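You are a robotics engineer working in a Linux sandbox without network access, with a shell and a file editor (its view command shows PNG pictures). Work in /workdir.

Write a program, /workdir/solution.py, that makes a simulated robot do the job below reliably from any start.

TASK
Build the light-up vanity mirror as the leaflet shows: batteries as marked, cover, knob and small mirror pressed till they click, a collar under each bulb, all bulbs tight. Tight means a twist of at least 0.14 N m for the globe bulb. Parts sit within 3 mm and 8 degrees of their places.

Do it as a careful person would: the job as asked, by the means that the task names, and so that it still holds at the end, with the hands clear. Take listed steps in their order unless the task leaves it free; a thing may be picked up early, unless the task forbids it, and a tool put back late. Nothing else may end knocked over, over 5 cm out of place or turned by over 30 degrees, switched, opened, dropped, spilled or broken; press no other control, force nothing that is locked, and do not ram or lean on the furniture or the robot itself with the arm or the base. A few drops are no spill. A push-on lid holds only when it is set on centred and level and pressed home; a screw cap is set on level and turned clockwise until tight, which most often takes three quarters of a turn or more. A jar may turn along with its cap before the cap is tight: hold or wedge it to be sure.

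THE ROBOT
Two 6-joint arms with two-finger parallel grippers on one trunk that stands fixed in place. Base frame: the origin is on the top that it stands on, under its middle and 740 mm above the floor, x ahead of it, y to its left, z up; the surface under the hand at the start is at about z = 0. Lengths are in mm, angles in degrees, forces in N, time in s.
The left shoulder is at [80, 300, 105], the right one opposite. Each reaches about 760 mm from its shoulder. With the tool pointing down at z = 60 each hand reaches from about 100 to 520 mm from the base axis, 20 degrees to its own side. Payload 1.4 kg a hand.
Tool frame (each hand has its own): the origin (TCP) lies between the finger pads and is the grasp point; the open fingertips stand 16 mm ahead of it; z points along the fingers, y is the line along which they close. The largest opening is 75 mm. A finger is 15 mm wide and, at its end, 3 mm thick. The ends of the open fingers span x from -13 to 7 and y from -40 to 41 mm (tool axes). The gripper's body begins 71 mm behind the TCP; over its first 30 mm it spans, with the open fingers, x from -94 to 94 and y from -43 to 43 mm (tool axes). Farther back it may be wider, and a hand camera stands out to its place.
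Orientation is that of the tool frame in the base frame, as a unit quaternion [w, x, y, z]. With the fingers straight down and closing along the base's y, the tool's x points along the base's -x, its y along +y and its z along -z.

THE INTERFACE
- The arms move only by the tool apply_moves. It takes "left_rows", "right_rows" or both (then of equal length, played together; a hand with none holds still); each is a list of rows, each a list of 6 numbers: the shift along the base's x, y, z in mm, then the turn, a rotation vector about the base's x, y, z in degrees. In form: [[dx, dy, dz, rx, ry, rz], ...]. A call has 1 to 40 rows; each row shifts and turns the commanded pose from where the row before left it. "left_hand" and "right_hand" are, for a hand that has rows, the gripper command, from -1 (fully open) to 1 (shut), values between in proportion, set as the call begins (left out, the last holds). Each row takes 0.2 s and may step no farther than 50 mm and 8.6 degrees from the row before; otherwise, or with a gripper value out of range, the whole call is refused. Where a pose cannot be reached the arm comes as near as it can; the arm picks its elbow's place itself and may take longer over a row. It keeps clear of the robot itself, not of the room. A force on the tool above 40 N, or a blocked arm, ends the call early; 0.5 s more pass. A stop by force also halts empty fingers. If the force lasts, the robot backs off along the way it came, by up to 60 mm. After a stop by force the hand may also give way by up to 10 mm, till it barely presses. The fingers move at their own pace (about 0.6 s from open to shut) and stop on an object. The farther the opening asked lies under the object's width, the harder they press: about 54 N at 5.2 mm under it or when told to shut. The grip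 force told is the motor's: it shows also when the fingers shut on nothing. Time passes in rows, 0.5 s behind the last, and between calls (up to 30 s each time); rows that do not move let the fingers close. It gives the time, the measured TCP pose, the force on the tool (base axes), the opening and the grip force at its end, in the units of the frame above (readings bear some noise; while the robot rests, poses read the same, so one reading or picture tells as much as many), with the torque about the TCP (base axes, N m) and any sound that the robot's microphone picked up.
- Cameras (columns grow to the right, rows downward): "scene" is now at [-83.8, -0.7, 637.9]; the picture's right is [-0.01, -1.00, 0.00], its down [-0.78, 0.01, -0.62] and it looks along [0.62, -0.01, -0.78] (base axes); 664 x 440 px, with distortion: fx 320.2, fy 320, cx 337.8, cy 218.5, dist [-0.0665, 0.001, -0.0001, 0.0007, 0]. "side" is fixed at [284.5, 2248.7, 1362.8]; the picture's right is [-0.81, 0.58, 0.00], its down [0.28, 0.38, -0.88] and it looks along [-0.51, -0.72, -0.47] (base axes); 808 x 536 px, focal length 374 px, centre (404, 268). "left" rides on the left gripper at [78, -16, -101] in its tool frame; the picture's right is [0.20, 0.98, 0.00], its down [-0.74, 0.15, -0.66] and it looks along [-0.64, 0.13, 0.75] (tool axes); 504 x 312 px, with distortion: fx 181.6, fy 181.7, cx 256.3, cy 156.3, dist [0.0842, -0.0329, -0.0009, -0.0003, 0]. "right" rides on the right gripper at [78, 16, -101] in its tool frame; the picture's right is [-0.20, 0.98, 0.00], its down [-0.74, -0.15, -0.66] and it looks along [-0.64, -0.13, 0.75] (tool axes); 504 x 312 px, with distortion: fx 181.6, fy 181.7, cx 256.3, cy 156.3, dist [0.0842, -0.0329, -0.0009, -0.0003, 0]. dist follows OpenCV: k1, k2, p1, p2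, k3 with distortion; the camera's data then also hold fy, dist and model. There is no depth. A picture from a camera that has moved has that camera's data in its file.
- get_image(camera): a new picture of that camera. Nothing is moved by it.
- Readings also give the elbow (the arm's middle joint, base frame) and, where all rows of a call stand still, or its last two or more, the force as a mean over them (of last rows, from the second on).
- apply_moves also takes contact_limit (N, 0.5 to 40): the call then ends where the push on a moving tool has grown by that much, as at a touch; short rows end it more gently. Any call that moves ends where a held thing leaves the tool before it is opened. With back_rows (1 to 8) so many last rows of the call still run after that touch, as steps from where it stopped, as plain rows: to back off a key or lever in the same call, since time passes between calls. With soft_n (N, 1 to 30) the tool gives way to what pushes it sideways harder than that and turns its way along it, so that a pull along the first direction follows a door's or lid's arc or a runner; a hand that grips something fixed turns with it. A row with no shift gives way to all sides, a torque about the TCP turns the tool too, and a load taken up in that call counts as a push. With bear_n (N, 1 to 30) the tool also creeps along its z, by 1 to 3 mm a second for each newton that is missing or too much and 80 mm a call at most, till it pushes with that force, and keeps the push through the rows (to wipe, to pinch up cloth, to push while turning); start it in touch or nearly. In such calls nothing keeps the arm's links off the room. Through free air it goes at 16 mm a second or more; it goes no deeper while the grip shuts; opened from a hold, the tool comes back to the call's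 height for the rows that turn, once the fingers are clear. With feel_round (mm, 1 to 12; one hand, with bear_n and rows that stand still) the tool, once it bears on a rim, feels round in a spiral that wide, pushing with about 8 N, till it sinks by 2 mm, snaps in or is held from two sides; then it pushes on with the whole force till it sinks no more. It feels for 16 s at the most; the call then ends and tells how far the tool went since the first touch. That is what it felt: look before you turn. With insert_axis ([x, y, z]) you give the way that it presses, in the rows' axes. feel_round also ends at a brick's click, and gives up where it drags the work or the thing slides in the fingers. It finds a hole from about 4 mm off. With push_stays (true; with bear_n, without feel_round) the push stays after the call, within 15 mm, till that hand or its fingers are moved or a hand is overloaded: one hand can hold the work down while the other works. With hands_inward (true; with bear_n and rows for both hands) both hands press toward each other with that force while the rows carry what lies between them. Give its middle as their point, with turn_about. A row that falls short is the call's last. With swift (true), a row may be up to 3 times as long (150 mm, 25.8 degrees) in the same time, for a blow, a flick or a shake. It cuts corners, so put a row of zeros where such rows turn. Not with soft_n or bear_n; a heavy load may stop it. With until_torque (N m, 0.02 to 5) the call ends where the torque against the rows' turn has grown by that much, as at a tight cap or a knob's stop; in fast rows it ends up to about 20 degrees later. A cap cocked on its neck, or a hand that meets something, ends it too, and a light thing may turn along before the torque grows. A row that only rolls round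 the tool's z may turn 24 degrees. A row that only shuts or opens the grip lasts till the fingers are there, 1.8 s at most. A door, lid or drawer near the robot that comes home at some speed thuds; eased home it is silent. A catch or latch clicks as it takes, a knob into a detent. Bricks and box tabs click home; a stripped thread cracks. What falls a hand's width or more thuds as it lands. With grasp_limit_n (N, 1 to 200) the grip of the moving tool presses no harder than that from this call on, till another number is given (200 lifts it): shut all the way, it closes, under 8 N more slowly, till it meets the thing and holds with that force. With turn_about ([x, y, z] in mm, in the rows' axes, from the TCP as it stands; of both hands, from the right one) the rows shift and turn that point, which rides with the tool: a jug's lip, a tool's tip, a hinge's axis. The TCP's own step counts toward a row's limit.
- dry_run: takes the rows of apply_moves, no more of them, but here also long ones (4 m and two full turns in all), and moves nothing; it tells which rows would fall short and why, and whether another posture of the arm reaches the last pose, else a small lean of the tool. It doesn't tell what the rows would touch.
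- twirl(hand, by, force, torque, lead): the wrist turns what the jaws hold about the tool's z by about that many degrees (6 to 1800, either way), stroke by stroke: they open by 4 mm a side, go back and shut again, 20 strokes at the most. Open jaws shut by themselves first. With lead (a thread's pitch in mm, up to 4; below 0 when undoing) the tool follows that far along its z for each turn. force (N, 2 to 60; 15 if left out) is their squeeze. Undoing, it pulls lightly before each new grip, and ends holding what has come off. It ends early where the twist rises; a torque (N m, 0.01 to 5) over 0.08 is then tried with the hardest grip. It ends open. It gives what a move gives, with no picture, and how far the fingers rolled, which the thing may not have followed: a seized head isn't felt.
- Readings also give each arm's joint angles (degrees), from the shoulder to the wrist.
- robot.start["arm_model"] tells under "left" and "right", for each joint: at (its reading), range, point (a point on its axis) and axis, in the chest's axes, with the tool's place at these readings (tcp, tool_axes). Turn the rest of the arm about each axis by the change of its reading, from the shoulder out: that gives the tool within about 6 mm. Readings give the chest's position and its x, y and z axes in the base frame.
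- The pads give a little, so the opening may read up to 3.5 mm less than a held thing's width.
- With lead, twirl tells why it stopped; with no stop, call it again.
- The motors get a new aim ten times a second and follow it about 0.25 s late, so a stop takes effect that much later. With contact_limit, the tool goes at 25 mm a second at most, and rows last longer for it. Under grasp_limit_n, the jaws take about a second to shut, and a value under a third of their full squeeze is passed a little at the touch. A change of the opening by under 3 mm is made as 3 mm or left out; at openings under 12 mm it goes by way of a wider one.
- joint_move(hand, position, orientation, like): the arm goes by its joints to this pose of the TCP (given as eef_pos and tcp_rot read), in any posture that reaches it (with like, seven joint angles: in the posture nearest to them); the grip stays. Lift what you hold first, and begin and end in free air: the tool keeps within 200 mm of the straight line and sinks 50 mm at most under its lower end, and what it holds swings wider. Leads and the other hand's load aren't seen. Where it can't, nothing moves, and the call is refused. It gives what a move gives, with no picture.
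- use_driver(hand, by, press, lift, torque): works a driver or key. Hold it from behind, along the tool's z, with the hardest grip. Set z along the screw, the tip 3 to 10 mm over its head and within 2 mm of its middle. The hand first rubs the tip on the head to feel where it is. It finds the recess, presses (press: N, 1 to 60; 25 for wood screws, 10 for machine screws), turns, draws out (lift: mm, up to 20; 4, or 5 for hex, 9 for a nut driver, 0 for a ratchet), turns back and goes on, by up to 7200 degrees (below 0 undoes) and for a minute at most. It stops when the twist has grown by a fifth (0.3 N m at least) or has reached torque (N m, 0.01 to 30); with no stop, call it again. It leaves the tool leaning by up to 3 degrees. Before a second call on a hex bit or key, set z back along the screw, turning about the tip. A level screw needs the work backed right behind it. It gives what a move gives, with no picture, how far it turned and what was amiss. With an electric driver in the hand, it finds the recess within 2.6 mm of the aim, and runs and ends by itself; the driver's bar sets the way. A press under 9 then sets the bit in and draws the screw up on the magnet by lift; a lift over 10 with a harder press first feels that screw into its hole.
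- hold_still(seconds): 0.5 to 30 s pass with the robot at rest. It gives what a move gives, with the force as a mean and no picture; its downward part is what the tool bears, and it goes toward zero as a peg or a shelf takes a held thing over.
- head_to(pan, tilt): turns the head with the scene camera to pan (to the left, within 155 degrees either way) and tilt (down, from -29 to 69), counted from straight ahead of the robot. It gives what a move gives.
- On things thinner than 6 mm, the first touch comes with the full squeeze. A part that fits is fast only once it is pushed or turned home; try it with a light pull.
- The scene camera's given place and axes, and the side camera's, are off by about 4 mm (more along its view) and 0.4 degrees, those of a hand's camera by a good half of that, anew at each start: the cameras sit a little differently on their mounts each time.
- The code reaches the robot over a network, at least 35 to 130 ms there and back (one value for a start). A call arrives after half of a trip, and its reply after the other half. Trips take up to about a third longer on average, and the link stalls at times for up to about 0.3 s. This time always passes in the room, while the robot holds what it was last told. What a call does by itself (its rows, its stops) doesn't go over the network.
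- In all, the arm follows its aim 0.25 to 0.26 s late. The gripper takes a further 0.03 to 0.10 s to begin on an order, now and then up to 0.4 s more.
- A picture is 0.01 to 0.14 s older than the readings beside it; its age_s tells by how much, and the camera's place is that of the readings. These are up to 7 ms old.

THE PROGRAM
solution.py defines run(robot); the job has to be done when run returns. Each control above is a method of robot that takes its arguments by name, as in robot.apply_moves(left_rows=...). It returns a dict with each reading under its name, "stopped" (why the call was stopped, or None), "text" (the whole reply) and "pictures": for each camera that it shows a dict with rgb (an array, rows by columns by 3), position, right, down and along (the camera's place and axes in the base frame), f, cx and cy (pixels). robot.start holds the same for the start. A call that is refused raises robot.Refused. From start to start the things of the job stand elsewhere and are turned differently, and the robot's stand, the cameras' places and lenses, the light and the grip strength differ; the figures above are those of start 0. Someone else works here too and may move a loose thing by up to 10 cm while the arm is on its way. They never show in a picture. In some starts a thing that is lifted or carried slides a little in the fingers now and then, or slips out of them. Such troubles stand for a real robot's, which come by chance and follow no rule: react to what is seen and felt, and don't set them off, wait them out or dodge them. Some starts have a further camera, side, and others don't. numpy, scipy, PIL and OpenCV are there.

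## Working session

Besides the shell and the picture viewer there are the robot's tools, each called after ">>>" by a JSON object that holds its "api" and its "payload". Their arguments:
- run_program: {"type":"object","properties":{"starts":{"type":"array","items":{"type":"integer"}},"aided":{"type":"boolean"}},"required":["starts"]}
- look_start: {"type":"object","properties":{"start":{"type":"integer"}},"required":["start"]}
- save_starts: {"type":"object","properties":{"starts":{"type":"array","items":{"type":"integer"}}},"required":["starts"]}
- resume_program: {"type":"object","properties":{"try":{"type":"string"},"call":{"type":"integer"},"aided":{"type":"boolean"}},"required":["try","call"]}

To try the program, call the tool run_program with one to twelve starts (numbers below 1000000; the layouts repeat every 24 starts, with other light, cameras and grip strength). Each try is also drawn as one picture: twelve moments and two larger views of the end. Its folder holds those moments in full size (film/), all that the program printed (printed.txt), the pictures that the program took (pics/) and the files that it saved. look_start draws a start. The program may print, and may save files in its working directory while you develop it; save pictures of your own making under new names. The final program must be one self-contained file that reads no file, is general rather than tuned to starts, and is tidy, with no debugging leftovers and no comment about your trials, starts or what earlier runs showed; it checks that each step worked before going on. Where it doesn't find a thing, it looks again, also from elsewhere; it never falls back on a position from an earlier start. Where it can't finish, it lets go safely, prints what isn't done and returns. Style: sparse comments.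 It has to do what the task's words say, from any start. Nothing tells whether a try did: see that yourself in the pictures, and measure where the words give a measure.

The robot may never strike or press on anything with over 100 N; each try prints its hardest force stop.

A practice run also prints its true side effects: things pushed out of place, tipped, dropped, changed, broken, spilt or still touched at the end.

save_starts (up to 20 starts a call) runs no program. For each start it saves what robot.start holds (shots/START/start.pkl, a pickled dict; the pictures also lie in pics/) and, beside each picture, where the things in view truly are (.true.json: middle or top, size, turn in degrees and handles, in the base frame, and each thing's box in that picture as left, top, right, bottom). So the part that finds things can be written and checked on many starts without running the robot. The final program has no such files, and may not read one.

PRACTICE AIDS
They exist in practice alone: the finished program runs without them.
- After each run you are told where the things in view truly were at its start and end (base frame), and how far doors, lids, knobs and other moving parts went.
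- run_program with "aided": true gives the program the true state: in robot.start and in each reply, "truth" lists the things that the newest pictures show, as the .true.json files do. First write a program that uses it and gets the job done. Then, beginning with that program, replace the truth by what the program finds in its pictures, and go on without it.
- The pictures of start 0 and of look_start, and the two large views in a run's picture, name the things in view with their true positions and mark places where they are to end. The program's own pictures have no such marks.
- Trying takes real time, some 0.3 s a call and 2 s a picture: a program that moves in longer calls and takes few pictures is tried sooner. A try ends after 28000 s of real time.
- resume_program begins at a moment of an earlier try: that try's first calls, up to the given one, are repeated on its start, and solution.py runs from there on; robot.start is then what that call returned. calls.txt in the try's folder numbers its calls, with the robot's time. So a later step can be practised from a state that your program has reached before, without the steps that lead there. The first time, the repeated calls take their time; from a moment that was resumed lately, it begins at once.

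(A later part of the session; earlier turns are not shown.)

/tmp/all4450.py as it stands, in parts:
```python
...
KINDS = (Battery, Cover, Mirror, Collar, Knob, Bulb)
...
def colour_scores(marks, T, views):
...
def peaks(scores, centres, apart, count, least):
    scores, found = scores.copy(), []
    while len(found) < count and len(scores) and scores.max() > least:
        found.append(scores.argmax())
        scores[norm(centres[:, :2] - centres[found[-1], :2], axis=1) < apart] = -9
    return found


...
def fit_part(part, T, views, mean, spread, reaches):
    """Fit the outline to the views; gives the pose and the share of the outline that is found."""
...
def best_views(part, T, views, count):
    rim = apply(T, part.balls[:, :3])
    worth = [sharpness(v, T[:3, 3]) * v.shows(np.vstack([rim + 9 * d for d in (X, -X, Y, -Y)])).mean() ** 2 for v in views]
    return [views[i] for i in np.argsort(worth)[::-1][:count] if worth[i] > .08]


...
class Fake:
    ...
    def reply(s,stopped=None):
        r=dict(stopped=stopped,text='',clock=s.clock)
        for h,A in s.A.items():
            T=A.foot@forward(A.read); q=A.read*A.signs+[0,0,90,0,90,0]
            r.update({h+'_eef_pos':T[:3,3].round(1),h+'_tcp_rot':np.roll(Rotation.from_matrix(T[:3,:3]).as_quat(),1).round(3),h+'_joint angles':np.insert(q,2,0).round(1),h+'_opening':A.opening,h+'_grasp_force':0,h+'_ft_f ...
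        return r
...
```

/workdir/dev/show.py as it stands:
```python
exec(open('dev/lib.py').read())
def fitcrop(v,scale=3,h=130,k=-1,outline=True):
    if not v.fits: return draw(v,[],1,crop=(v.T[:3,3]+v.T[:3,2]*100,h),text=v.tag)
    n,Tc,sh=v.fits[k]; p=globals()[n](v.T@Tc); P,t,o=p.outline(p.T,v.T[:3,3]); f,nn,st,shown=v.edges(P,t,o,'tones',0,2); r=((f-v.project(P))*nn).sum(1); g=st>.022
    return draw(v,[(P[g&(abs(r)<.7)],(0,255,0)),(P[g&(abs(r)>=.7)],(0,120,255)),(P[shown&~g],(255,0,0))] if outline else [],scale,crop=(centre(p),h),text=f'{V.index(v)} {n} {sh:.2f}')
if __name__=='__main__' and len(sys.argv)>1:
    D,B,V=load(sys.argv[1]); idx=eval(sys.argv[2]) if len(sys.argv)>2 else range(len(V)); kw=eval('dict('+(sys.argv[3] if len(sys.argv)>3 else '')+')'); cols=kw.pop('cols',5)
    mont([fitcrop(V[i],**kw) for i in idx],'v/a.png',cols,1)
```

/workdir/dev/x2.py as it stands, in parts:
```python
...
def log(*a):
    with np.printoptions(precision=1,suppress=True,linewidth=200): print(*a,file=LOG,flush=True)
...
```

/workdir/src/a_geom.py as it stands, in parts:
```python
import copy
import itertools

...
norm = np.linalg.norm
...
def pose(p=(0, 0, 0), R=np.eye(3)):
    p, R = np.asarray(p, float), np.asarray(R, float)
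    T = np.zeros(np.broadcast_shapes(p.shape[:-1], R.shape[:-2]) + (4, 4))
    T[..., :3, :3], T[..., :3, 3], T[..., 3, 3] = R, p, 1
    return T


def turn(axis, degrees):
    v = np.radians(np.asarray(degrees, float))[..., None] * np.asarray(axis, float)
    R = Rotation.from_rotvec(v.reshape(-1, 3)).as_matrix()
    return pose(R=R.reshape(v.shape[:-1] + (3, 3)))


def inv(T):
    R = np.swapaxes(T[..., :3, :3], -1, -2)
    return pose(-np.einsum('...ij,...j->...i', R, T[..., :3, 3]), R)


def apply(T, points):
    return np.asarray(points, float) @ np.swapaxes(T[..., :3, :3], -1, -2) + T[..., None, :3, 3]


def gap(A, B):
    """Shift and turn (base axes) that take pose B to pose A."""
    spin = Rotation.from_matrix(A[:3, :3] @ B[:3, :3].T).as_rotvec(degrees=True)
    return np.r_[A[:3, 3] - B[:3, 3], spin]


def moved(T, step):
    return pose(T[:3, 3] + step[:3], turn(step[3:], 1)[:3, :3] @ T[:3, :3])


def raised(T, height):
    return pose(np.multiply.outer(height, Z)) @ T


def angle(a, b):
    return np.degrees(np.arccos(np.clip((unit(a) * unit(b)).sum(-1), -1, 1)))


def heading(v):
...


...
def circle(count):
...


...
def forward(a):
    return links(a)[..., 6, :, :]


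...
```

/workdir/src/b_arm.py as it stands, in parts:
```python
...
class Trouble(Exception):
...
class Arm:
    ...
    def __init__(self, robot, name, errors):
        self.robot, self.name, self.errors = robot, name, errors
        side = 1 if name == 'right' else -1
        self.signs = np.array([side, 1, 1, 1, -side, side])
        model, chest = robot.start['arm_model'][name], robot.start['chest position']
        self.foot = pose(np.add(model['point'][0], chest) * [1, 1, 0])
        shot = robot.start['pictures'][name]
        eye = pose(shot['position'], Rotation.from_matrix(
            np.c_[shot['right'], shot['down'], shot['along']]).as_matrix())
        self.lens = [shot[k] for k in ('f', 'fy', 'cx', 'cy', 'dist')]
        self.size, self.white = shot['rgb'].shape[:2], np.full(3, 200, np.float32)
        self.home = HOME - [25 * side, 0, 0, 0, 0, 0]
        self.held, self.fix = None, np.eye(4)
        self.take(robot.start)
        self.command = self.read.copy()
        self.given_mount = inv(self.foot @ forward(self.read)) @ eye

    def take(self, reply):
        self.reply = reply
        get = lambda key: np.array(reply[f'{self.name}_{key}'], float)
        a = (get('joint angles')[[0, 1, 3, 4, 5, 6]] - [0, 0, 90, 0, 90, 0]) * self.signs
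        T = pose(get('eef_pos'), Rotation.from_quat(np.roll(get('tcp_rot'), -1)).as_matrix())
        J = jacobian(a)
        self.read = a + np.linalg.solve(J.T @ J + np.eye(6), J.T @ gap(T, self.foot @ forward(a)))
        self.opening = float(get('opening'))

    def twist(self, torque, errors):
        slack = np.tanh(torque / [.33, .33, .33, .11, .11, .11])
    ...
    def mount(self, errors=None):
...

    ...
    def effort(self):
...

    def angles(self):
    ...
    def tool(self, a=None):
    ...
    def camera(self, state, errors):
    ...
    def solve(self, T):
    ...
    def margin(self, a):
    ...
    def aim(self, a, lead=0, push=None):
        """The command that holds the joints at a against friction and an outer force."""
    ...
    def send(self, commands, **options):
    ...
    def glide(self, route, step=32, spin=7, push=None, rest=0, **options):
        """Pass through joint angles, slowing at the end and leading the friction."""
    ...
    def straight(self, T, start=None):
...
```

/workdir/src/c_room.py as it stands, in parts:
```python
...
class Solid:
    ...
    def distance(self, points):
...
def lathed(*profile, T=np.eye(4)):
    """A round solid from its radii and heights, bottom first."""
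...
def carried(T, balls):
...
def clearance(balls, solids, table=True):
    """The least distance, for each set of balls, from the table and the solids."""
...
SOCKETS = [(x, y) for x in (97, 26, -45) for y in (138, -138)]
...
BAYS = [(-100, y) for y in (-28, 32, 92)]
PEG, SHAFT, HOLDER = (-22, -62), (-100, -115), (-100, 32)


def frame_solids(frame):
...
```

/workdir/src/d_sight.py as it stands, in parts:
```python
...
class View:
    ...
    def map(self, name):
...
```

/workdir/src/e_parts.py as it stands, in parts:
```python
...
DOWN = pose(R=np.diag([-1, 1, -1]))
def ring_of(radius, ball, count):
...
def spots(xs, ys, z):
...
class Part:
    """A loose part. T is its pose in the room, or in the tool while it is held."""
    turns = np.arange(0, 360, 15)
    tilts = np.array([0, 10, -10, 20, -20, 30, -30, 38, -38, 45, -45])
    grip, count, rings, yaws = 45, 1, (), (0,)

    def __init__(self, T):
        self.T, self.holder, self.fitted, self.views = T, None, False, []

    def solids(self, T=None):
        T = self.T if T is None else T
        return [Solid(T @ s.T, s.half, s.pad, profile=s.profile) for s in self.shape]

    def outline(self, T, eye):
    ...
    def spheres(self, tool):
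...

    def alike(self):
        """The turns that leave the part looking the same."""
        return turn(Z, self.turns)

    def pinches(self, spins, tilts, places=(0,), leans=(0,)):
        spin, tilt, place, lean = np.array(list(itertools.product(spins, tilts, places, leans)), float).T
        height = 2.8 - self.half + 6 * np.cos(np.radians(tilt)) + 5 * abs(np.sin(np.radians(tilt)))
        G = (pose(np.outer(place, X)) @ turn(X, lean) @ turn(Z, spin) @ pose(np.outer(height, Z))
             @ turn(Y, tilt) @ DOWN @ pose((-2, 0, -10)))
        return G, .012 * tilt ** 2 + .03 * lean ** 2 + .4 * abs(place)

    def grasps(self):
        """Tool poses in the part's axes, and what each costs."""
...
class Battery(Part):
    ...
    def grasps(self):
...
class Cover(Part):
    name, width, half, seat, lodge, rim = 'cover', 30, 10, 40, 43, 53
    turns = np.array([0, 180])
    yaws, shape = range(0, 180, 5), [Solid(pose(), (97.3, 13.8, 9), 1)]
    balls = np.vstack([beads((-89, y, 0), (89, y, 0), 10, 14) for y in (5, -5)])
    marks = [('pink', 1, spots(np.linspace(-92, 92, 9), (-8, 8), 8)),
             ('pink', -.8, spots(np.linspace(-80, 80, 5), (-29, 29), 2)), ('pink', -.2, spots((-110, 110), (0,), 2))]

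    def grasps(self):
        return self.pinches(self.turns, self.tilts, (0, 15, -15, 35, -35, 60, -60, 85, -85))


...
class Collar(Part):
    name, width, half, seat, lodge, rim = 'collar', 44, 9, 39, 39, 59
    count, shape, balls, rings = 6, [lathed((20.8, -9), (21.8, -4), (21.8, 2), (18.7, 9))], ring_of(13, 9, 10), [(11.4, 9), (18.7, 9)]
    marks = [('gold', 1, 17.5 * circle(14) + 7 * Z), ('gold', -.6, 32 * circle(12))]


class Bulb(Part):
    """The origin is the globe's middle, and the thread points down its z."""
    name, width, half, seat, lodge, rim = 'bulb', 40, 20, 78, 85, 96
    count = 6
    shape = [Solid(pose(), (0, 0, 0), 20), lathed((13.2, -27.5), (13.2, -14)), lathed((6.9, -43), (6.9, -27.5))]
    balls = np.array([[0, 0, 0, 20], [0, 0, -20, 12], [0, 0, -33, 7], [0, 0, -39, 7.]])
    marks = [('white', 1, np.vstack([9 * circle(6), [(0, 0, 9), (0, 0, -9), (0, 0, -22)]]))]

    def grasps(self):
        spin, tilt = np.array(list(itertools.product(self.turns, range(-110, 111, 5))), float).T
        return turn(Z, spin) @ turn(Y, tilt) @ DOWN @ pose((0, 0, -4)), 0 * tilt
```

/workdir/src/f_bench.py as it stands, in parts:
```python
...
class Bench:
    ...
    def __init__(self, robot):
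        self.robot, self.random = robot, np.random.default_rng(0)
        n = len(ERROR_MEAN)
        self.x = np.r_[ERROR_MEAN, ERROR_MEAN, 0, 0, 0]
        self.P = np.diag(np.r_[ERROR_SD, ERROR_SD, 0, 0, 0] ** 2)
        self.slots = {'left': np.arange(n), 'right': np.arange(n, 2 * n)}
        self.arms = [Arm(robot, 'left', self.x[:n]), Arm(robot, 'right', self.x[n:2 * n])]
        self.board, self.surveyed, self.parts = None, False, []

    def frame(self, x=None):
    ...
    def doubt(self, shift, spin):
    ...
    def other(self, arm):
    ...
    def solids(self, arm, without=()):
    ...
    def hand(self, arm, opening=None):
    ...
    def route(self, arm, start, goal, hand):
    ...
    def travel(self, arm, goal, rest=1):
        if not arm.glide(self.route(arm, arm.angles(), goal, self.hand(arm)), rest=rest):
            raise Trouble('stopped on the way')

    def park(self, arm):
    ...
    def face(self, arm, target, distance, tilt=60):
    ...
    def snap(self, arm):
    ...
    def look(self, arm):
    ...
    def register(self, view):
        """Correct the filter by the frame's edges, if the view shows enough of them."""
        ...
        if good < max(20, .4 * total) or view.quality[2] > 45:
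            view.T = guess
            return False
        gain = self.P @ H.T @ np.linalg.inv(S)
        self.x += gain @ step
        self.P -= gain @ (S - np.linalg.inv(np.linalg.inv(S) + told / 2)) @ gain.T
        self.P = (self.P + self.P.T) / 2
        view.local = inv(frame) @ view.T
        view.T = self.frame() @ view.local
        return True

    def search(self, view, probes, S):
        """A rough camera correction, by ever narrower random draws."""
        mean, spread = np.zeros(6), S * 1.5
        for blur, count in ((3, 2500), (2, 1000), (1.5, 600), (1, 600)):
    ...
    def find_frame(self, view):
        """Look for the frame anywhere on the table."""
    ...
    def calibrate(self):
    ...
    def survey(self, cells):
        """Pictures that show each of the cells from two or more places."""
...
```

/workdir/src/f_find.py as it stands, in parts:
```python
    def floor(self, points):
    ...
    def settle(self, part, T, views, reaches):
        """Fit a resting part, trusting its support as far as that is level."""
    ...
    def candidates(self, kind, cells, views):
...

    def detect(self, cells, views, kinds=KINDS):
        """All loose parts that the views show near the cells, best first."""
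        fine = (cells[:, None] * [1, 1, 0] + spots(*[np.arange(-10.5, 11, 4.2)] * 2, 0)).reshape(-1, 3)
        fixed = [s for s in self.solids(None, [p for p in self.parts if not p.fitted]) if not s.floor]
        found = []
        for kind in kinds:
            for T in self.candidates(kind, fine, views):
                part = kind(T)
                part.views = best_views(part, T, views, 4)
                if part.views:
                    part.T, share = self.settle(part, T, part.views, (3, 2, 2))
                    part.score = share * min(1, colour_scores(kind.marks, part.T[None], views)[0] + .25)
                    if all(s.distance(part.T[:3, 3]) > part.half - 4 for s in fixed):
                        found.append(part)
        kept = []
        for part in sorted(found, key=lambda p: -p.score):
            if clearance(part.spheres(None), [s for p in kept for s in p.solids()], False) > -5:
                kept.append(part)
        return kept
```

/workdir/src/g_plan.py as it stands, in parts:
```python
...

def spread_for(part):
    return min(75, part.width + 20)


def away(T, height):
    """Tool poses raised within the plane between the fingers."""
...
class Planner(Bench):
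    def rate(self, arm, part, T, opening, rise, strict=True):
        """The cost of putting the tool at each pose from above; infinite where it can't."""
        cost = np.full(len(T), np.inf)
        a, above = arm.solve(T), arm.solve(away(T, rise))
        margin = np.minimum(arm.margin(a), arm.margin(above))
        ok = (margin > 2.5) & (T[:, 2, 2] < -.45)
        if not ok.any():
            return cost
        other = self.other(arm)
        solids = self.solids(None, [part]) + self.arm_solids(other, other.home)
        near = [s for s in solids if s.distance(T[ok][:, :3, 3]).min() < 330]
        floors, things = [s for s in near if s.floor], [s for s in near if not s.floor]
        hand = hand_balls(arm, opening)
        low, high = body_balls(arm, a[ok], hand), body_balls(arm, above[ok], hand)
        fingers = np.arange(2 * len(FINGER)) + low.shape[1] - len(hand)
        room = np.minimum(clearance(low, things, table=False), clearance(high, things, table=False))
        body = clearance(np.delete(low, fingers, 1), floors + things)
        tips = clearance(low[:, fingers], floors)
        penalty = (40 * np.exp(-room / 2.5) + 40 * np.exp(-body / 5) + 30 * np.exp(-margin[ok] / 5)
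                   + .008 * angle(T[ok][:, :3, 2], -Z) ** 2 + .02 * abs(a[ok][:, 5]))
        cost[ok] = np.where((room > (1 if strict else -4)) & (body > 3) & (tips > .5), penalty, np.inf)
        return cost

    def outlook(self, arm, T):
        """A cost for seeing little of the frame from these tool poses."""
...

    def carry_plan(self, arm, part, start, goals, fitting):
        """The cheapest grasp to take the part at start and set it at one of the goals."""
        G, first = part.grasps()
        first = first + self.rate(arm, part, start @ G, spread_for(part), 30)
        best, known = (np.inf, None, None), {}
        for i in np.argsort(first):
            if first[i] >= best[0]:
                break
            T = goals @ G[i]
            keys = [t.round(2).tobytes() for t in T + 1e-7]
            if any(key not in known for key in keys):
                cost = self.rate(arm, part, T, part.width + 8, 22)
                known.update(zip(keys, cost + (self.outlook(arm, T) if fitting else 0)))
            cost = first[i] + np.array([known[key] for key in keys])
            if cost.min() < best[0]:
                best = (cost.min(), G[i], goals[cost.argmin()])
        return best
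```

View /workdir/v/a.png

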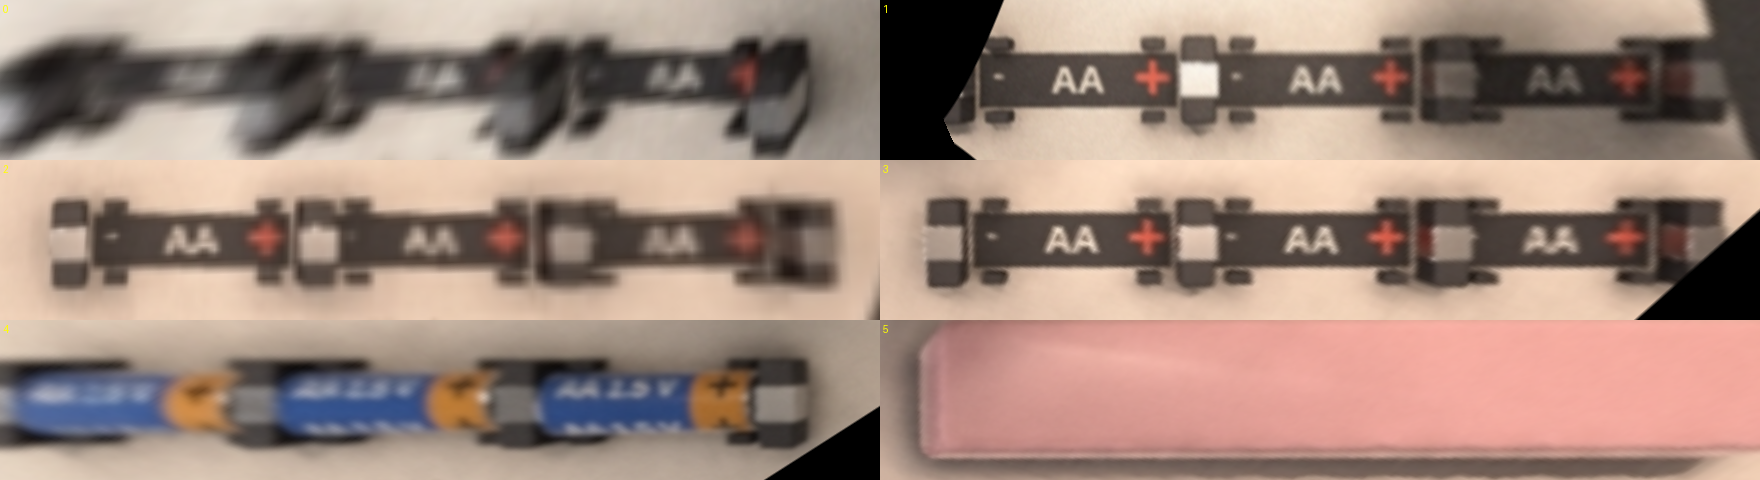

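```bash
cd /workdir; cp -r src dev/src_old; python - <<'EOF'
import re
def sub(path, old, new, count=1):
    s=open(path).read(); assert old in s,(path,old); open(path,'w').write(s.replace(old,new,count))
sub('src/b_arm.py',"self.held, self.fix = None, np.eye(4)","self.held, self.fix, self.clicked, self.adrift = None, np.eye(4), False, False")
sub('src/b_arm.py',"        self.opening = float(get('opening'))\n","        self.opening = float(get('opening'))\n        self.clicked |= any(word in str(reply.get('heard')) for word in ('snap', 'click'))\n")
sub('src/b_arm.py',"                self.command = self.read.copy()\n                return False\n        return True\n",
"                self.command, self.adrift = self.read.copy(), True\n                raise Trouble(f'the {self.name} arm was stopped: {self.reply[\"stopped\"]}')\n")
sub('src/f_bench.py',"""        if not arm.glide(self.route(arm, arm.angles(), goal, self.hand(arm)), rest=rest):
            raise Trouble('stopped on the way')
""","""        arm.glide(self.route(arm, arm.angles(), goal, self.hand(arm)), rest=rest)
""")
sub('src/f_bench.py',"""        view.T = self.frame() @ view.local
        return True
""","""        view.T = self.frame() @ view.local
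        for part in self.parts:
            if part.place is not None:
                part.T = self.frame() @ part.place
        return True
""")
sub('src/d_sight.py',"    'blue':","    'red': lambda r, g, b: np.clip(np.log(r / g) / .6, 0, 1),\n    'blue':")
sub('src/e_parts.py',"        self.T, self.holder, self.fitted, self.views = T, None, False, []\n",
"        self.T, self.holder, self.place, self.score, self.failures = T, None, None, 1, 0\n")
sub('src/e_parts.py',"grip, count, rings, yaws = 45, 1, (), (0,)","grip, count, rings, yaws = 45, 1, (), (0,)\n    clicks, feel, tips = True, 4, 2.8")
sub('src/e_parts.py',"height = 2.8 - self.half","height = self.tips - self.half")
sub('src/e_parts.py',"    turns = np.array([0, 180])\n","    turns, feel, tips = np.array([0, 180]), 3, 6\n")
sub('src/e_parts.py',"    count, shape, balls, rings = 6, [lathed((20.8, -9), (21.8, -4), (21.8, 2), (18.7, 9))], ring_of(13, 9, 10), [(11.4, 9), (18.7, 9)]\n",
"    count, clicks, balls = 6, False, ring_of(13, 9, 10)\n    shape, rings = [lathed((20.8, -9), (21.8, -4), (21.8, 2), (18.7, 9))], [(11.4, 9), (18.7, 9)]\n")
sub('src/e_parts.py',"    count = 6\n","    count, clicks, feel = 6, False, 2\n")
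sub('src/e_parts.py',"""range(-110, 111, 5))), float).T
        return turn(Z, spin) @ turn(Y, tilt) @ DOWN @ pose((0, 0, -4)), 0 * tilt
""","""range(-110, 111, 5))), float).T
        return turn(Z, spin) @ turn(Y, tilt) @ DOWN @ pose((0, 0, -4)), np.clip(1.2 * tilt, 0, 25)

    def rests(self):
        return pose(self.half * Z) @ turn(Z, np.arange(0, 360, 30)) @ turn(Y, 73.5)
""")
sub('src/e_parts.py',"""    def pinches(""","""    def rests(self):
        \"\"\"The ways to lie on a level spot.\"\"\"
        return pose(self.half * Z) @ turn(Z, [yaw for yaw in self.yaws if yaw % 30 == 0])

    def pinches(""")
sub('src/e_parts.py','''    """A loose part. T is its pose in the room, or in the tool while it is held."""''',
'''    """T is the pose in the room, or in the tool while held; place is the pose on the frame once fitted.

    seat, lodge and rim are the heights of its middle when home, set in loosely, and first touching.
    """''')
s=open('src/f_find.py').read()
s=s[:s.index("    def detect(")]+'''    def examine(self, part, views, reaches=(3, 2, 2)):
        """Refit a resting part, and score how surely it lies there."""
        part.T, share = self.settle(part, part.T, views, reaches)
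        part.score = share * min(1, colour_scores(part.marks, part.T[None], views)[0] + .25)
        return part.score

    def loose(self):
        return [part for part in self.parts if part.place is None and not part.holder]

    def detect(self, cells, views, kinds=KINDS):
        """All loose parts that the views show near the cells, best first."""
        fine = (cells[:, None] * [1, 1, 0] + spots(*[np.arange(-10.5, 11, 4.2)] * 2, 0)).reshape(-1, 3)
        fixed = [s for s in self.solids(None, self.loose()) if not s.floor]
        found, kept = [], []
        for kind in kinds:
            for part in map(kind, self.candidates(kind, fine, views)):
                near = best_views(part, part.T, views, 4)
                if near and self.examine(part, near) > .2 and all(
                        s.distance(part.T[:3, 3]) > part.half - 4 for s in fixed):
                    found.append(part)
        for part in sorted(found, key=lambda p: -p.score):
            if not any(map(part.overlaps, kept)):
                kept.append(part)
        return kept

    def scan(self, cells, views=()):
        """Look the cells over and renew what is known of the loose parts there."""
        views = [*views, *self.survey(cells)]
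        for view in views:
            view.T = view.arm.camera(view.state, view.arm.errors) if view.local is None else self.frame() @ view.local
        found = self.detect(cells, views)
        for old in self.loose():
            same = [part for part in found if part.overlaps(old)]
            for part in same:
                part.failures = old.failures
            if same or norm(cells[:, :2] - old.T[:2, 3], axis=1).min() < 18:
                self.parts.remove(old)
        self.parts += found
'''
open('src/f_find.py','w').write(s)
sub('src/e_parts.py',"""    def alike(self):
        \"\"\"The turns""","""    def overlaps(self, other):
        return clearance(self.spheres(None), other.solids(), False) < -5

    def alike(self):
        \"\"\"The turns""")
s=open('src/g_plan.py').read()
s=s[:s.index("    def carry_plan(")]+'''    def carry_plan(self, arm, part, start, goals, later=None):
        """The cheapest grasp to take the part at start and set it at one of the goals.

        later is what each goal will cost afterwards; without it the goals are on the frame.
        """
        G, first = part.grasps()
        first = first + self.rate(arm, part, start @ G, spread_for(part), 30)
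        first += self.random.uniform(0, 8 * part.failures, len(G))
        best, known = Plan(np.inf, arm, part, None, None), {}
        for i in np.argsort(first)[:150]:
            if first[i] + (0 if later is None else later.min()) >= best.cost:
                break
            T = goals @ G[i]
            keys = [t.round(2).tobytes() for t in T + 1e-7]
            if any(key not in known for key in keys):
                cost = self.rate(arm, part, T, part.width + 8, 22)
                known.update(zip(keys, cost + (self.outlook(arm, T) if later is None else later)))
            cost = first[i] + np.array([known[key] for key in keys])
            if cost.min() < best.cost:
                best = Plan(cost.min(), arm, part, G[i], goals[cost.argmin()])
        return best

    def direct_plan(self, part, start, goal):
        arms = [arm for arm in self.arms if max(norm((T - arm.foot)[:2, 3]) for T in (start, goal)) < 720]
        plans = [self.carry_plan(arm, part, start, goal @ part.alike()) for arm in arms]
        return min(plans + [Plan(np.inf, None, part, None, None)], key=lambda plan: plan.cost)

    def free_spots(self, part, arms):
        """Poses in which the part can lie for a while, handy for these arms."""
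        points = apply(self.board, spots(range(-280, 181, 20), range(-420, 421, 20), 0))
        points[:, 2] = self.floor(points)
        things = [s for s in self.solids(None, [part]) if not s.floor] + frame_solids(self.frame())[:1]
        room = clearance(np.c_[points + 25 * Z, 0 * points[:, 0] + 35][:, None], things, False)
        merit = 2 * room - sum(abs(norm(points - arm.foot[:3, 3], axis=1) - 290) for arm in arms)
        poses = []
        for i in peaks(np.where((room > 8) & (points[:, 0] > 90), merit + 1e3, 0), points, 45, 30, 0):
            T = pose(points[i]) @ part.rests()
            balls = carried(T, part.balls)
            level = (self.floor(balls[:, None, :, :3] + 22 * circle(4)[:, None]) == points[i, 2]).all((1, 2))
            poses.append(T[level & (clearance(balls, things, False) > 16)])
        return np.concatenate([T for T in poses if len(T)][:5] + [np.zeros((0, 4, 4))])

    def relay_plan(self, part, goal):
        """The cheapest way to lay the part down where it is easier to take to the goal."""
        nearest = lambda T: min(self.arms, key=lambda arm: norm((T - arm.foot)[:2, 3]))
        arm, alike = nearest(part.T), part.alike()
        rests = self.free_spots(part, (arm, nearest(goal)))
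        later = np.array([self.direct_plan(part, T, goal).cost for T in rests])
        keep = np.argsort(later)[:14]
        if not np.isfinite(later).any():
            return Plan(np.inf, arm, part, None, None)
        return self.carry_plan(arm, part, part.T, (rests[keep, None] @ alike).reshape(-1, 4, 4),
                               np.repeat(later[keep], len(alike)))

    def sweep_plan(self, arm, part):
        """The best clockwise sweep of the tool round a standing bulb, in the bulb's axes."""
        best = (-np.inf, None)
        for tilt in (0, 9, -9, 17, -17, 25, -25, 33, -33):
            G = turn(Z, np.arange(360, -180, -5)) @ turn(Y, tilt) @ DOWN @ pose((0, 0, -4))
            T = self.frame() @ part.place @ G
            cost = np.maximum(*(self.rate(arm, part, raised(T, h), 54, 20) for h in (0, part.lodge - part.seat)))
            good = (cost - .008 * tilt ** 2 < 15)[1:] & (abs(np.diff(arm.solve(T), axis=0)).max(1) < 11)
            for start in np.flatnonzero(good[:72]):
                count = np.r_[good[start:start + 32], False].argmin()
                merit = count - cost[start + 1:start + count + 1].mean()
                if count > 5 and merit > best[0]:
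                    best = (merit, G[start + 1:start + count + 1])
        return best
'''
s=s.replace("def spread_for","Plan = collections.namedtuple('Plan', 'cost arm part grasp goal')\n\n\ndef spread_for",1)
s=s.replace("def rate(self, arm, part, T, opening, rise, strict=True):","def rate(self, arm, part, T, opening, rise):").replace("(room > (1 if strict else -4))","(room > 1 - 2.5 * min(2, part.failures))")
open('src/g_plan.py','w').write(s)
sub('src/a_geom.py',"import copy\n","import collections\nimport copy\n")
EOF
cat > src/h_hands.py <<'EOF'


# ------------------------------------------------------- taking and setting down

class Handler(Planner):
    def grip(self, arm, opening, force=200):
        arm.send([arm.command], grasp_limit_n=force, **{f'{arm.name}_hand': 1 - min(75, opening) / 37.5})

    def resync(self, arm):
        """After a stop the commanded pose is unknown; a joint move sets it anew."""
        command = arm.read.copy()
        T = arm.foot @ forward(command)
        quaternion = np.roll(Rotation.from_matrix(T[:3, :3]).as_quat(), 1)
        arm.take(self.robot.joint_move(hand=arm.name, position=T[:3, 3].tolist(), orientation=quaternion.tolist()))
        arm.command, arm.adrift = command, False

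    def go(self, arm, T, step=14, **options):
        path = arm.straight(T)
        if arm.margin(path).min() < -3:
            raise Trouble('out of reach')
        arm.glide(path, step, rest=1, **options)

    def above(self, arm, T, height, lift=away):
        """Joint angles as near to this height over T as the arm reaches."""
        a = arm.solve(np.array([lift(T, h) for h in np.linspace(height, 10, 16)]))
        if not (arm.margin(a) > 1).any():
            raise Trouble('out of reach')
        return a[arm.margin(a) > 1][0]

    def rise(self, arm, height, lift=away, step=10):
        self.go(arm, arm.tool(self.above(arm, arm.tool(), height, lift)), step)

    def holds(self, arm):
        return abs(arm.opening - arm.held.width) < 2.5 + .05 * arm.held.width

    def weigh(self, arm, view):
        """Fit where the held part sits in the hand, looking about if it has slid."""
        part, near = arm.held, copy.copy(view)
        if not self.holds(arm):
            raise Trouble(f'the {part.name} slipped out')
        near.T = arm.mount()
        fit = lambda T, mean: fit_part(part, T, [near], mean, (2.5, 1.5, 2, 2, 5, 2), (5, 3, 2, 2))
        part.T, share = fit(part.T, part.guess)
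        if share < .75 * part.share:
            starts = [moved(part.guess, np.array([x, 0, z, 0, spin, 0])) for x, z, spin in
                      itertools.product((-6, 0, 6), (0, 5), (-40, -20, 0, 20, 40))]
            T, better = max((fit(T, T) for T in starts), key=lambda result: result[1])
            if better > share + .1:
                part.T, part.guess, share = T, T, better
        part.share = max(share, .55)

    def spot(self, part, view):
        """Make sure that the part lies where it was thought to."""
        before = part.T
        score = self.examine(part, [view], (6, 3, 2))
        for rival in self.detect(before[:3, 3] + spots((-25, 0, 25), (-25, 0, 25), 0), [view], [type(part)]):
            if rival.score > score + .12 and not any(rival.overlaps(p) for p in self.loose() if p is not part):
                part.T, part.score = rival.T, rival.score
                raise Trouble(f'the {part.name} lies otherwise')
        if score < .17:
            self.mislay(part, before)
            raise Trouble(f'the {part.name} is gone')

    def mislay(self, part, T):
        self.parts.remove(part)
        self.suspects.append(T[:3, 3])

    def pinch(self, arm, part, T):
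        """Shut on the part, and not on the rails that it may lie between."""
        for _ in range(6):
            self.go(arm, T, 8)
            self.grip(arm, 0, 8)
            extra = arm.opening - part.width
            if -.07 * part.width < extra < 3:
                return self.grip(arm, 0, part.grip)
            self.grip(arm, spread_for(part))
            if not isinstance(part, Battery):
                break
            T = pose((*T[:2, 3], arm.tool()[2, 3] + (1.5 if extra > 0 else -2.5)), T[:3, :3])
        self.suspects.append(part.T[:3, 3])
        raise Trouble(f'no hold on the {part.name}')

    def pick(self, arm, part, G):
        self.park(self.other(arm))
        self.travel(arm, self.above(arm, part.T @ G, 85))
        self.grip(arm, spread_for(part))
        views = [self.look(arm)]
        self.spot(part, views[0])
        self.go(arm, away(part.T @ G, 28))
        views.append(self.look(arm))
        part.T, _ = self.settle(part, part.T, views, (4, 2, 2))
        self.pinch(arm, part, part.T @ G)
        part.origin, part.T = part.T, inv(arm.tool()) @ part.T
        part.T[1, 3] = 0
        part.guess, part.share, part.holder, arm.held = part.T, .55, arm, part
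        self.rise(arm, 35, raised)
        self.weigh(arm, self.look(arm))

    def release(self, arm):
        part = arm.held
        self.grip(arm, arm.opening + 9)
        part.T, part.holder, arm.held = arm.tool() @ part.T, None, None
        self.rise(arm, 45, step=8)

    def lay(self, arm, goal):
        part = arm.held
        self.travel(arm, self.above(arm, goal @ inv(part.T), 25, raised))
        self.weigh(arm, self.look(arm))
        self.go(arm, raised(goal, -.5) @ inv(part.T), 5)
        self.release(arm)
        part.T = goal

    def sight(self, arm):
        """Look at the frame and the held part, and note how far off the arm's own idea is."""
        view = self.look(arm)
        if view.local is None and view.quality[1] > 40:
            self.doubt(5, 2)
            if not self.register(view):
                raise Trouble('the frame is not where it was')
        arm.fix = view.T @ inv(arm.tool() @ arm.mount())
        if arm.held:
            self.weigh(arm, view)
        return view

    def seen(self, arm):
        """The held part's pose in the frame's axes."""
        return inv(self.frame()) @ arm.fix @ arm.tool() @ arm.held.T

    def tool_for(self, arm, wanted):
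        return inv(arm.fix) @ self.frame() @ wanted @ inv(arm.held.T)

    def wiggle(self, arm, goal, radius):
        """Slide the held part round its seat under a light push."""
        start = self.seen(arm)
        ring = np.roll(circle(12), -round(heading(start[:3, 3] - goal[:3, 3]) / 30), 0)
        path = [*(radius * ring), *(radius * ring[:3]), 0 * Z]
        T = pose(goal[:3, 3] * [1, 1, 0] + (start[2, 3] - 1) * Z + path, goal[:3, :3])
        a = arm.solve(self.tool_for(arm, T))
        if arm.margin(a).min() < -3:
            raise Trouble('out of reach')
        arm.glide(a, 1.4, push=-arm.held.feel * Z, rest=1)

    def insert(self, arm, goal):
        """Lower the held part into its seat, as far as it goes without force."""
        part = arm.held
        top = raised(goal, part.rim - part.seat)
        passed = lambda: self.seen(arm)[2, 3] < part.rim - 4
        self.travel(arm, self.above(arm, self.frame() @ top @ inv(part.T), 20, raised))
        self.sight(arm)
        for _ in range(3):
            self.go(arm, self.tool_for(arm, raised(top, 9)), 6)
            self.sight(arm)
            bias = np.zeros(6)
            for height in (6, 3, -7):
                self.go(arm, self.tool_for(arm, moved(raised(top, height), bias)), 3)
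                bias += .5 * gap(top, self.seen(arm)) * [1, 1, 0, 1, 1, 1]
            for radius in (1.5, 2.5, 3.5, 4.5, 5.5):
                if passed():
                    break
                self.wiggle(arm, goal, radius)
            if passed():
                self.go(arm, self.tool_for(arm, raised(goal, part.lodge - part.seat - 2)), 3, push=-2 * Z)
                self.sight(arm)
                if self.seen(arm)[2, 3] < part.lodge + 3.5 and self.lean(part, self.seen(arm)) < 7:
                    return
        raise Trouble(f'the {part.name} does not go in')

    def lean(self, part, T):
        return abs(90 - angle(T[:3, 0], Z)) if isinstance(part, Battery) else angle(T[:3, 2], Z)

    def press(self, arm):
        """Push down harder and harder until it clicks."""
        force = 6
        while force < 32 and not arm.clicked:
            force += 4.5
            arm.send([arm.aim(arm.angles(), 0, -f * Z) for f in (force - 2, force, force)])
        arm.send([arm.aim(arm.angles(), 0, -f * Z) for f in (force / 2, 0)])

    def tap(self, arm, part):
        """Press a part home with the shut fingertips."""
        spin, tilt = np.array(list(itertools.product(range(0, 360, 15), (0, 12, -12, 24, -24))), float).T
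        T = (self.frame() @ pose((*part.place[:2, 3], part.lodge + part.half))
             @ turn(Z, spin) @ turn(Y, tilt) @ DOWN @ pose((-2, 0, -16)))
        cost = self.rate(arm, part, T, 0, 20) + .05 * norm(np.nan_to_num(arm.solve(T)) - arm.angles(), axis=1)
        if np.isfinite(cost.min()):
            T = T[cost.argmin()]
            self.grip(arm, 0, 20)
            self.travel(arm, self.above(arm, T, 14, raised))
            self.go(arm, raised(T, -2), 4)
            self.press(arm)
            self.rise(arm, 45, raised)
            self.grip(arm, 60)

    def stroke(self, arm, T):
        """Sweep through the poses; gives the twist that the motors hold at the end."""
        a = arm.solve(inv(arm.fix) @ T)
        if arm.margin(a).min() < -3:
            raise Trouble('out of reach')
        arm.glide(a, rest=1)
        return arm.effort() @ (a[-1] - a[-2]) / 5

    def screw(self, part):
        """Turn the bulb in until the lightly pinching pads slip at a twist well over the one asked."""
        (merit, G), arm = max(((self.sweep_plan(arm, part), arm) for arm in self.arms), key=lambda o: o[0][0])
        if G is None:
            raise Trouble('no room to turn the bulb')
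        swept, depth = 5 * (len(G) - 1), part.lodge - part.seat
        sweep = lambda turned: raised(self.frame() @ part.place @ G, depth * max(0, 1 - turned / THREAD))
        self.park(self.other(arm))
        self.travel(arm, self.above(arm, sweep(0)[0], 50))
        self.grip(arm, 54)
        self.sight(arm)
        self.go(arm, inv(arm.fix) @ sweep(0)[0], 8)
        idle, turned, force, firm = self.stroke(arm, sweep(0)), 0, 14, 0
        while firm < 2 and turned < 1.7 * THREAD:
            self.stroke(arm, sweep(turned)[::-1])
            self.grip(arm, 0, force)
            if abs(arm.opening - part.width) > 4:
                break
            turned += swept
            twist = self.stroke(arm, sweep(turned - swept / 2)) - idle
            firm = firm + 1 if twist > 1.4 * TIGHT else 0
            if not firm and turned > THREAD + swept:
                force = min(30, 1.25 * force)
            self.grip(arm, 52)
        self.rise(arm, 50, step=8)
        return arm, firm == 2
EOF
cat > src/i_job.py <<'EOF'


# ----------------------------------------------------------------- the job

class Seat:
    def __init__(self, kind, xy, yaw=0):
        self.kind, self.T, self.part = kind, pose((*xy, kind.seat)) @ turn(Z, yaw), None


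class Assembly(Handler):
    def prepare(self):
        views = self.calibrate()
        self.scan(self.cells(), views)
        plus = [('red', sign, spots((-1.5, 0, 1.5), sign * np.array([17, 18.5, 20]), 31)) for sign in (1, -1)]
        ends = colour_scores(plus, self.frame() @ pose([(*xy, 0) for xy in BAYS]), views)
        self.seats = ([Seat(Battery, xy, 90 if end > 0 else -90) for xy, end in zip(BAYS, ends)]
                      + [Seat(Cover, HOLDER, 90), Seat(Knob, SHAFT), Seat(Mirror, PEG)]
                      + [Seat(kind, xy) for kind in (Collar, Bulb) for xy in SOCKETS])

    def choose(self, seat):
        """The next carry for this seat, and whether it ends there."""
        parts, goal = [p for p in self.loose() if isinstance(p, seat.kind)], self.frame() @ seat.T
        if not parts:
            self.scan(self.cells(True))
            raise Trouble(f'no {seat.kind.name} was in sight')
        price = lambda plan: plan.cost + 12 * plan.part.failures + 150 * max(0, .4 - plan.part.score)
        direct = min((self.direct_plan(p, p.T, goal) for p in parts), key=price)
        if price(direct) > 36:
            parts.sort(key=lambda p: norm((p.T - goal)[:3, 3]) + 200 * p.failures - 500 * p.score)
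            for part in parts:
                relay = self.relay_plan(part, goal)
                if .7 * price(relay) + 8 < price(direct):
                    return relay, False
        if direct.grasp is None:
            for part in parts:
                part.failures += 1
            raise Trouble(f'no {seat.kind.name} can be taken')
        return direct, True

    def confirm(self, arm, part):
        """Look whether the part is in its place."""
        view, double = self.sight(arm), type(part)(part.T)
        double.T, share = fit_part(double, part.T, [view], part.T, (4, 4, 3, 6, 6, 6), (4, 2, 2))
        local = inv(self.frame()) @ double.T
        return share > .25 and norm(gap(local, part.place)[:3] / [3, 3, 4.5]) < 1 and self.lean(part, local) < 8

    def fit(self, plan, seat):
        arm, part, goal = plan.arm, plan.part, inv(self.frame()) @ plan.goal
        self.pick(arm, part, plan.grasp)
        arm.clicked = False
        self.insert(arm, goal)
        if part.clicks and norm(part.T[:3, 3]) < 30:
            self.press(arm)
        self.release(arm)
        part.place, part.T = goal, self.frame() @ goal
        try:
            if part.clicks and not arm.clicked and self.confirm(arm, part):
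                self.tap(arm, part)
            fast = arm.clicked or not part.clicks
            if isinstance(part, Bulb):
                arm, fast = self.screw(part)
            if not (fast and self.confirm(arm, part)):
                raise Trouble(f'the {part.name} is not home')
            seat.part = part
        finally:
            if not seat.part:
                self.mislay(part, part.T)
        self.doubt(.4, .15)

    def free_hands(self):
        """Lift the hands, and put back what they hold."""
        for arm in self.arms:
            part = arm.held
            if part and not self.holds(arm):
                arm.held = None
                self.mislay(part, arm.tool())
            elif not part and arm.tool()[2, 3] < 140:
                self.grip(arm, arm.opening + 12)
            if arm.tool()[2, 3] < 140:
                with contextlib.suppress(Trouble):
                    self.rise(arm, 45, raised)
            if arm.adrift:
                self.resync(arm)
            if arm.held:
                self.lay(arm, part.origin)

    def reframe(self):
        middle = self.frame()[:3, 3] + 30 * Z
        for arm in sorted(self.arms, key=lambda arm: norm(middle - arm.foot[:3, 3])) * 2:
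            if self.face(arm, middle + self.random.normal(0, 20, 3), (300, 420), 50):
                view = self.snap(arm)
                if self.register(view) or self.find_frame(view):
                    return
        raise Trouble('the mirror frame is not to be seen')

    def recover(self):
        self.free_hands()
        self.reframe()
        if self.suspects:
            cells = self.cells(True)
            near = norm(cells[:, None, :2] - np.array(self.suspects)[:, :2], axis=2).min(1) < 150
            if near.any():
                self.scan(cells[near])
            self.suspects = []

    def fill(self, seat):
        shaken = False
        for _ in range(14):
            plan = None
            try:
                if shaken:
                    self.recover()
                shaken = False
                plan, final = self.choose(seat)
                if final:
                    return self.fit(plan, seat)
                self.pick(plan.arm, plan.part, plan.grasp)
                self.lay(plan.arm, plan.goal)
            except (Trouble, self.robot.Refused) as trouble:
                print(f'trying again: {trouble}')
                shaken = True
                if plan:
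                    plan.part.failures += 1
        raise Trouble(f'the {seat.kind.name} could not be fitted')

    def finish(self):
        for _ in range(3):
            with contextlib.suppress(Trouble, self.robot.Refused):
                self.free_hands()
                for arm in self.arms:
                    self.park(arm)
                return


def run(robot):
    job = Assembly(robot)
    try:
        job.prepare()
        for seat in job.seats:
            job.fill(seat)
        print('the mirror is built')
    except (Trouble, robot.Refused) as trouble:
        missing = ', '.join(seat.kind.name for seat in job.seats if not seat.part)
        print(f'{trouble}; not fitted: {missing or "any part"}')
    job.finish()
EOF
python - <<'EOF'
def sub(path, old, new, count=1):
    s=open(path).read(); assert old in s,(path,old); open(path,'w').write(s.replace(old,new,count))
sub('/workdir/src/a_geom.py',"import copy\n","import contextlib\nimport copy\n")
sub('/workdir/src/f_bench.py',"self.board, self.surveyed, self.parts = None, False, []","self.board, self.surveyed, self.parts, self.seats, self.suspects = None, False, [], [], []")
sub('/workdir/src/c_room.py',"PEG, SHAFT, HOLDER = (-22, -62), (-100, -115), (-100, 32)\n","PEG, SHAFT, HOLDER = (-22, -62), (-100, -115), (-100, 32)\nTHREAD, TIGHT = 1080, .14\n")
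EOF
cat dev/t9.py
```

```text
exec(open('dev/show.py').read())
from scipy.optimize import least_squares
def model(q,o):
    out=[]
    zs=np.array([14,8,0,-10,-22]); zb=np.array([13,0,-22.])
    for f in (1,-1):
        z=np.linspace(14,-22,19); p=np.c_[7+0*z,f*(o+np.interp(z,zs[::-1],q[:5][::-1])),z]; out.append((p,np.gradient(p,axis=0),0*p+[.3,f,0]))
        z=np.linspace(13,-22,12); p=np.c_[np.interp(z,zb[::-1],q[5:8][::-1]),f*o+0*z,z]; out.append((p,np.gradient(p,axis=0),0*p+[0,-f,0]))
        x=np.linspace(5,-1,5); p=np.c_[x,f*o+0*x,0*x+q[8]]; out.append((p,np.gradient(p,axis=0),0*p+[0,-f,0]))
    return [np.vstack(a) for a in zip(*out)]
q=np.array([1.8,2.6,3.7,6,10.9,-6,-18.7,-40.3,16])
VS=[]
for s in range(24):
    R=Fake(s)
    for h in ('left','right'):
        A=Arm(R,h,ERROR_MEAN.copy()); v=View(A,R.start['pictures'][h]['rgb'],A.mount()); v.o=A.opening/2; v.x=np.zeros(6); v.M=v.T.copy(); v.s=s; v.raw=R.start['pictures'][h]['rgb']; VS.append(v)
info=np.diag(np.array([1.8,1.8,1.8,.18,.18,.18])**-2.)
for reach in (6,4,3,2,2):
    data=[]
    for v in VS:
        p,t,o=model(q,v.o); f,n,st,sh=v.edges(p,unit(t),o,'light',1,reach); g=st>.025
        res=lambda x:((v.project(p[g],moved(v.M,v.x+x))-f[g])*n[g]).sum(1)
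        x,told,r=solve_pose(res,6,info,-v.x,reach/5,3); v.x=v.x+x; v.T=moved(v.M,v.x); v.r=r; v.C=np.linalg.inv(told+info); data.append((v,g,f,n))
    m=np.mean([v.x for v in VS],0)
    q=least_squares(lambda q:np.concatenate([((v.project(model(q,v.o)[0][g],moved(v.M,v.x-m*[1,0,1,0,0,0]))-f[g])*n[g]).sum(1) for v,g,f,n in data]),q,loss='soft_l1',f_scale=.3).x
    for v in VS: v.x=v.x-m*[1,0,1,0,0,0]; v.T=moved(v.M,v.x)
    print(q,'mean',m[:3],'sd',np.std([v.x for v in VS],0)[:3],'res %.2f'%np.median(abs(np.concatenate([v.r for v in VS]))),'n',np.mean([len(v.r) for v in VS]))
print('post sd',np.sqrt(np.diag(VS[0].C))[:3], [v.o*2 for v in VS[:6]])
print('left mean',np.mean([v.x for v in VS[::2]],0)[:3],'right',np.mean([v.x for v in VS[1::2]],0)[:3])
for path,s in (('runs/017_start5',5),('runs/011_start5',5),('runs/011_start2',2),('runs/011_start18',18)):
    D,B,V=load(path)
    for i in (0,1):
        A=B.arms[i]; v=VS[2*s+i]; tip=np.array([[2,0,12.]]); e=lambda M:apply(M@inv(v.M),apply(v.M@inv(v.T),tip))[0]-tip[0]
        print(s,i,'fingers',v.x[:3],'ekf',A.errors[23:26],'tip error by ekf',apply(A.mount()@inv(v.T),tip)[0]-tip[0])
```

```bash
cd /workdir; grep -l "carry_plan" dev/*.py; cat dev/t7.py | head -24; cat dev/mont.py | head -5
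```

```text
dev/x5.py
dev/x6.py
exec(open('dev/show.py').read())
D,B,V=load('runs/016_start5'); _,_,V14=load('runs/014_start5')
def tpose(v,name,near):
    c=[(np.array(t['centre'])-(345,20,0),t) for t in v.truth if NAMES.get(t['name'])==name]
    return min(c,key=lambda c:norm(c[0]-near))[0]
def setshape(k,q):
    if k is Knob: k.shape=[lathed((q[0]-q[1],-8),(q[0],-6.5),(q[0],6.5),(q[0]-q[2],8))]
    if k is Mirror: k.shape=[lathed((q[0],-7),(q[0],q[1]),(q[2],7))]; k.rings=[(q[3],7)]
    if k is Collar: k.shape=[lathed((q[0],-9),(q[1],-4),(q[2],2),(q[3],9))]; k.rings=[(q[4],9),(q[3],9)]
    if k is Cover: k.shape=[Solid(pose(),np.array([q[0],q[1],10])-q[2],q[2])]
def cost(k,q,data,show=False):
    setshape(k,q); c=[]
    for v,T,sd in data:
        p=k(T); T2,sh=fit_part(p,T,[v],T,sd,(3,2))
        P,t,o=p.outline(T2,v.T[:3,3]); f,nn,st,shown=v.edges(P,t,o,'tones',0,2); r=((f-v.project(P))*nn).sum(1); g=st>.022
        c.append(np.where(g,np.minimum(r*r,.8),.8)[shown].mean())
        if show:
            T3,sh=fit_part(p,T2,[v],T,(9,9,9,1,1,2),(3,2,2)); ray=unit(T[:3,3]-v.T[:3,3]); e=T3[:3,3]-T[:3,3]; print('   free fit: along %.1f'%(e@ray),e-(e@ray)*ray,'%.2f %.2f'%(sh,c[-1]))
            v.fits=[(k.__name__,inv(v.T)@T2,sh)]; ims.append(draw(v,[(P[g&(abs(r)<.7)],(0,255,0)),(P[g&(abs(r)>=.7)],(0,120,255)),(P[shown&~g],(255,0,0))],1.2 if k is Cover else 2.3,crop=(T2[:3,3],95)))
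    return np.mean(c)
ims=[]; A=(.12,.12,.12,1,1,1); Fr=(2,2,1,1,1,2)
def anch(i,c=None):
    v=V[i]; n,Tc,_=v.fits[-1] if v.fits else (0,None,0); v.T=v.local
    if c is not None: return v,pose(c),A
import sys
from PIL import Image, ImageDraw
def mont(files,out,cols=2,scale=1.0,crop=None):
    ims=[Image.open(f).convert('RGB') if isinstance(f,str) else Image.fromarray(f) for f in files]
    if crop: ims=[i.crop(crop) for i in ims]
```

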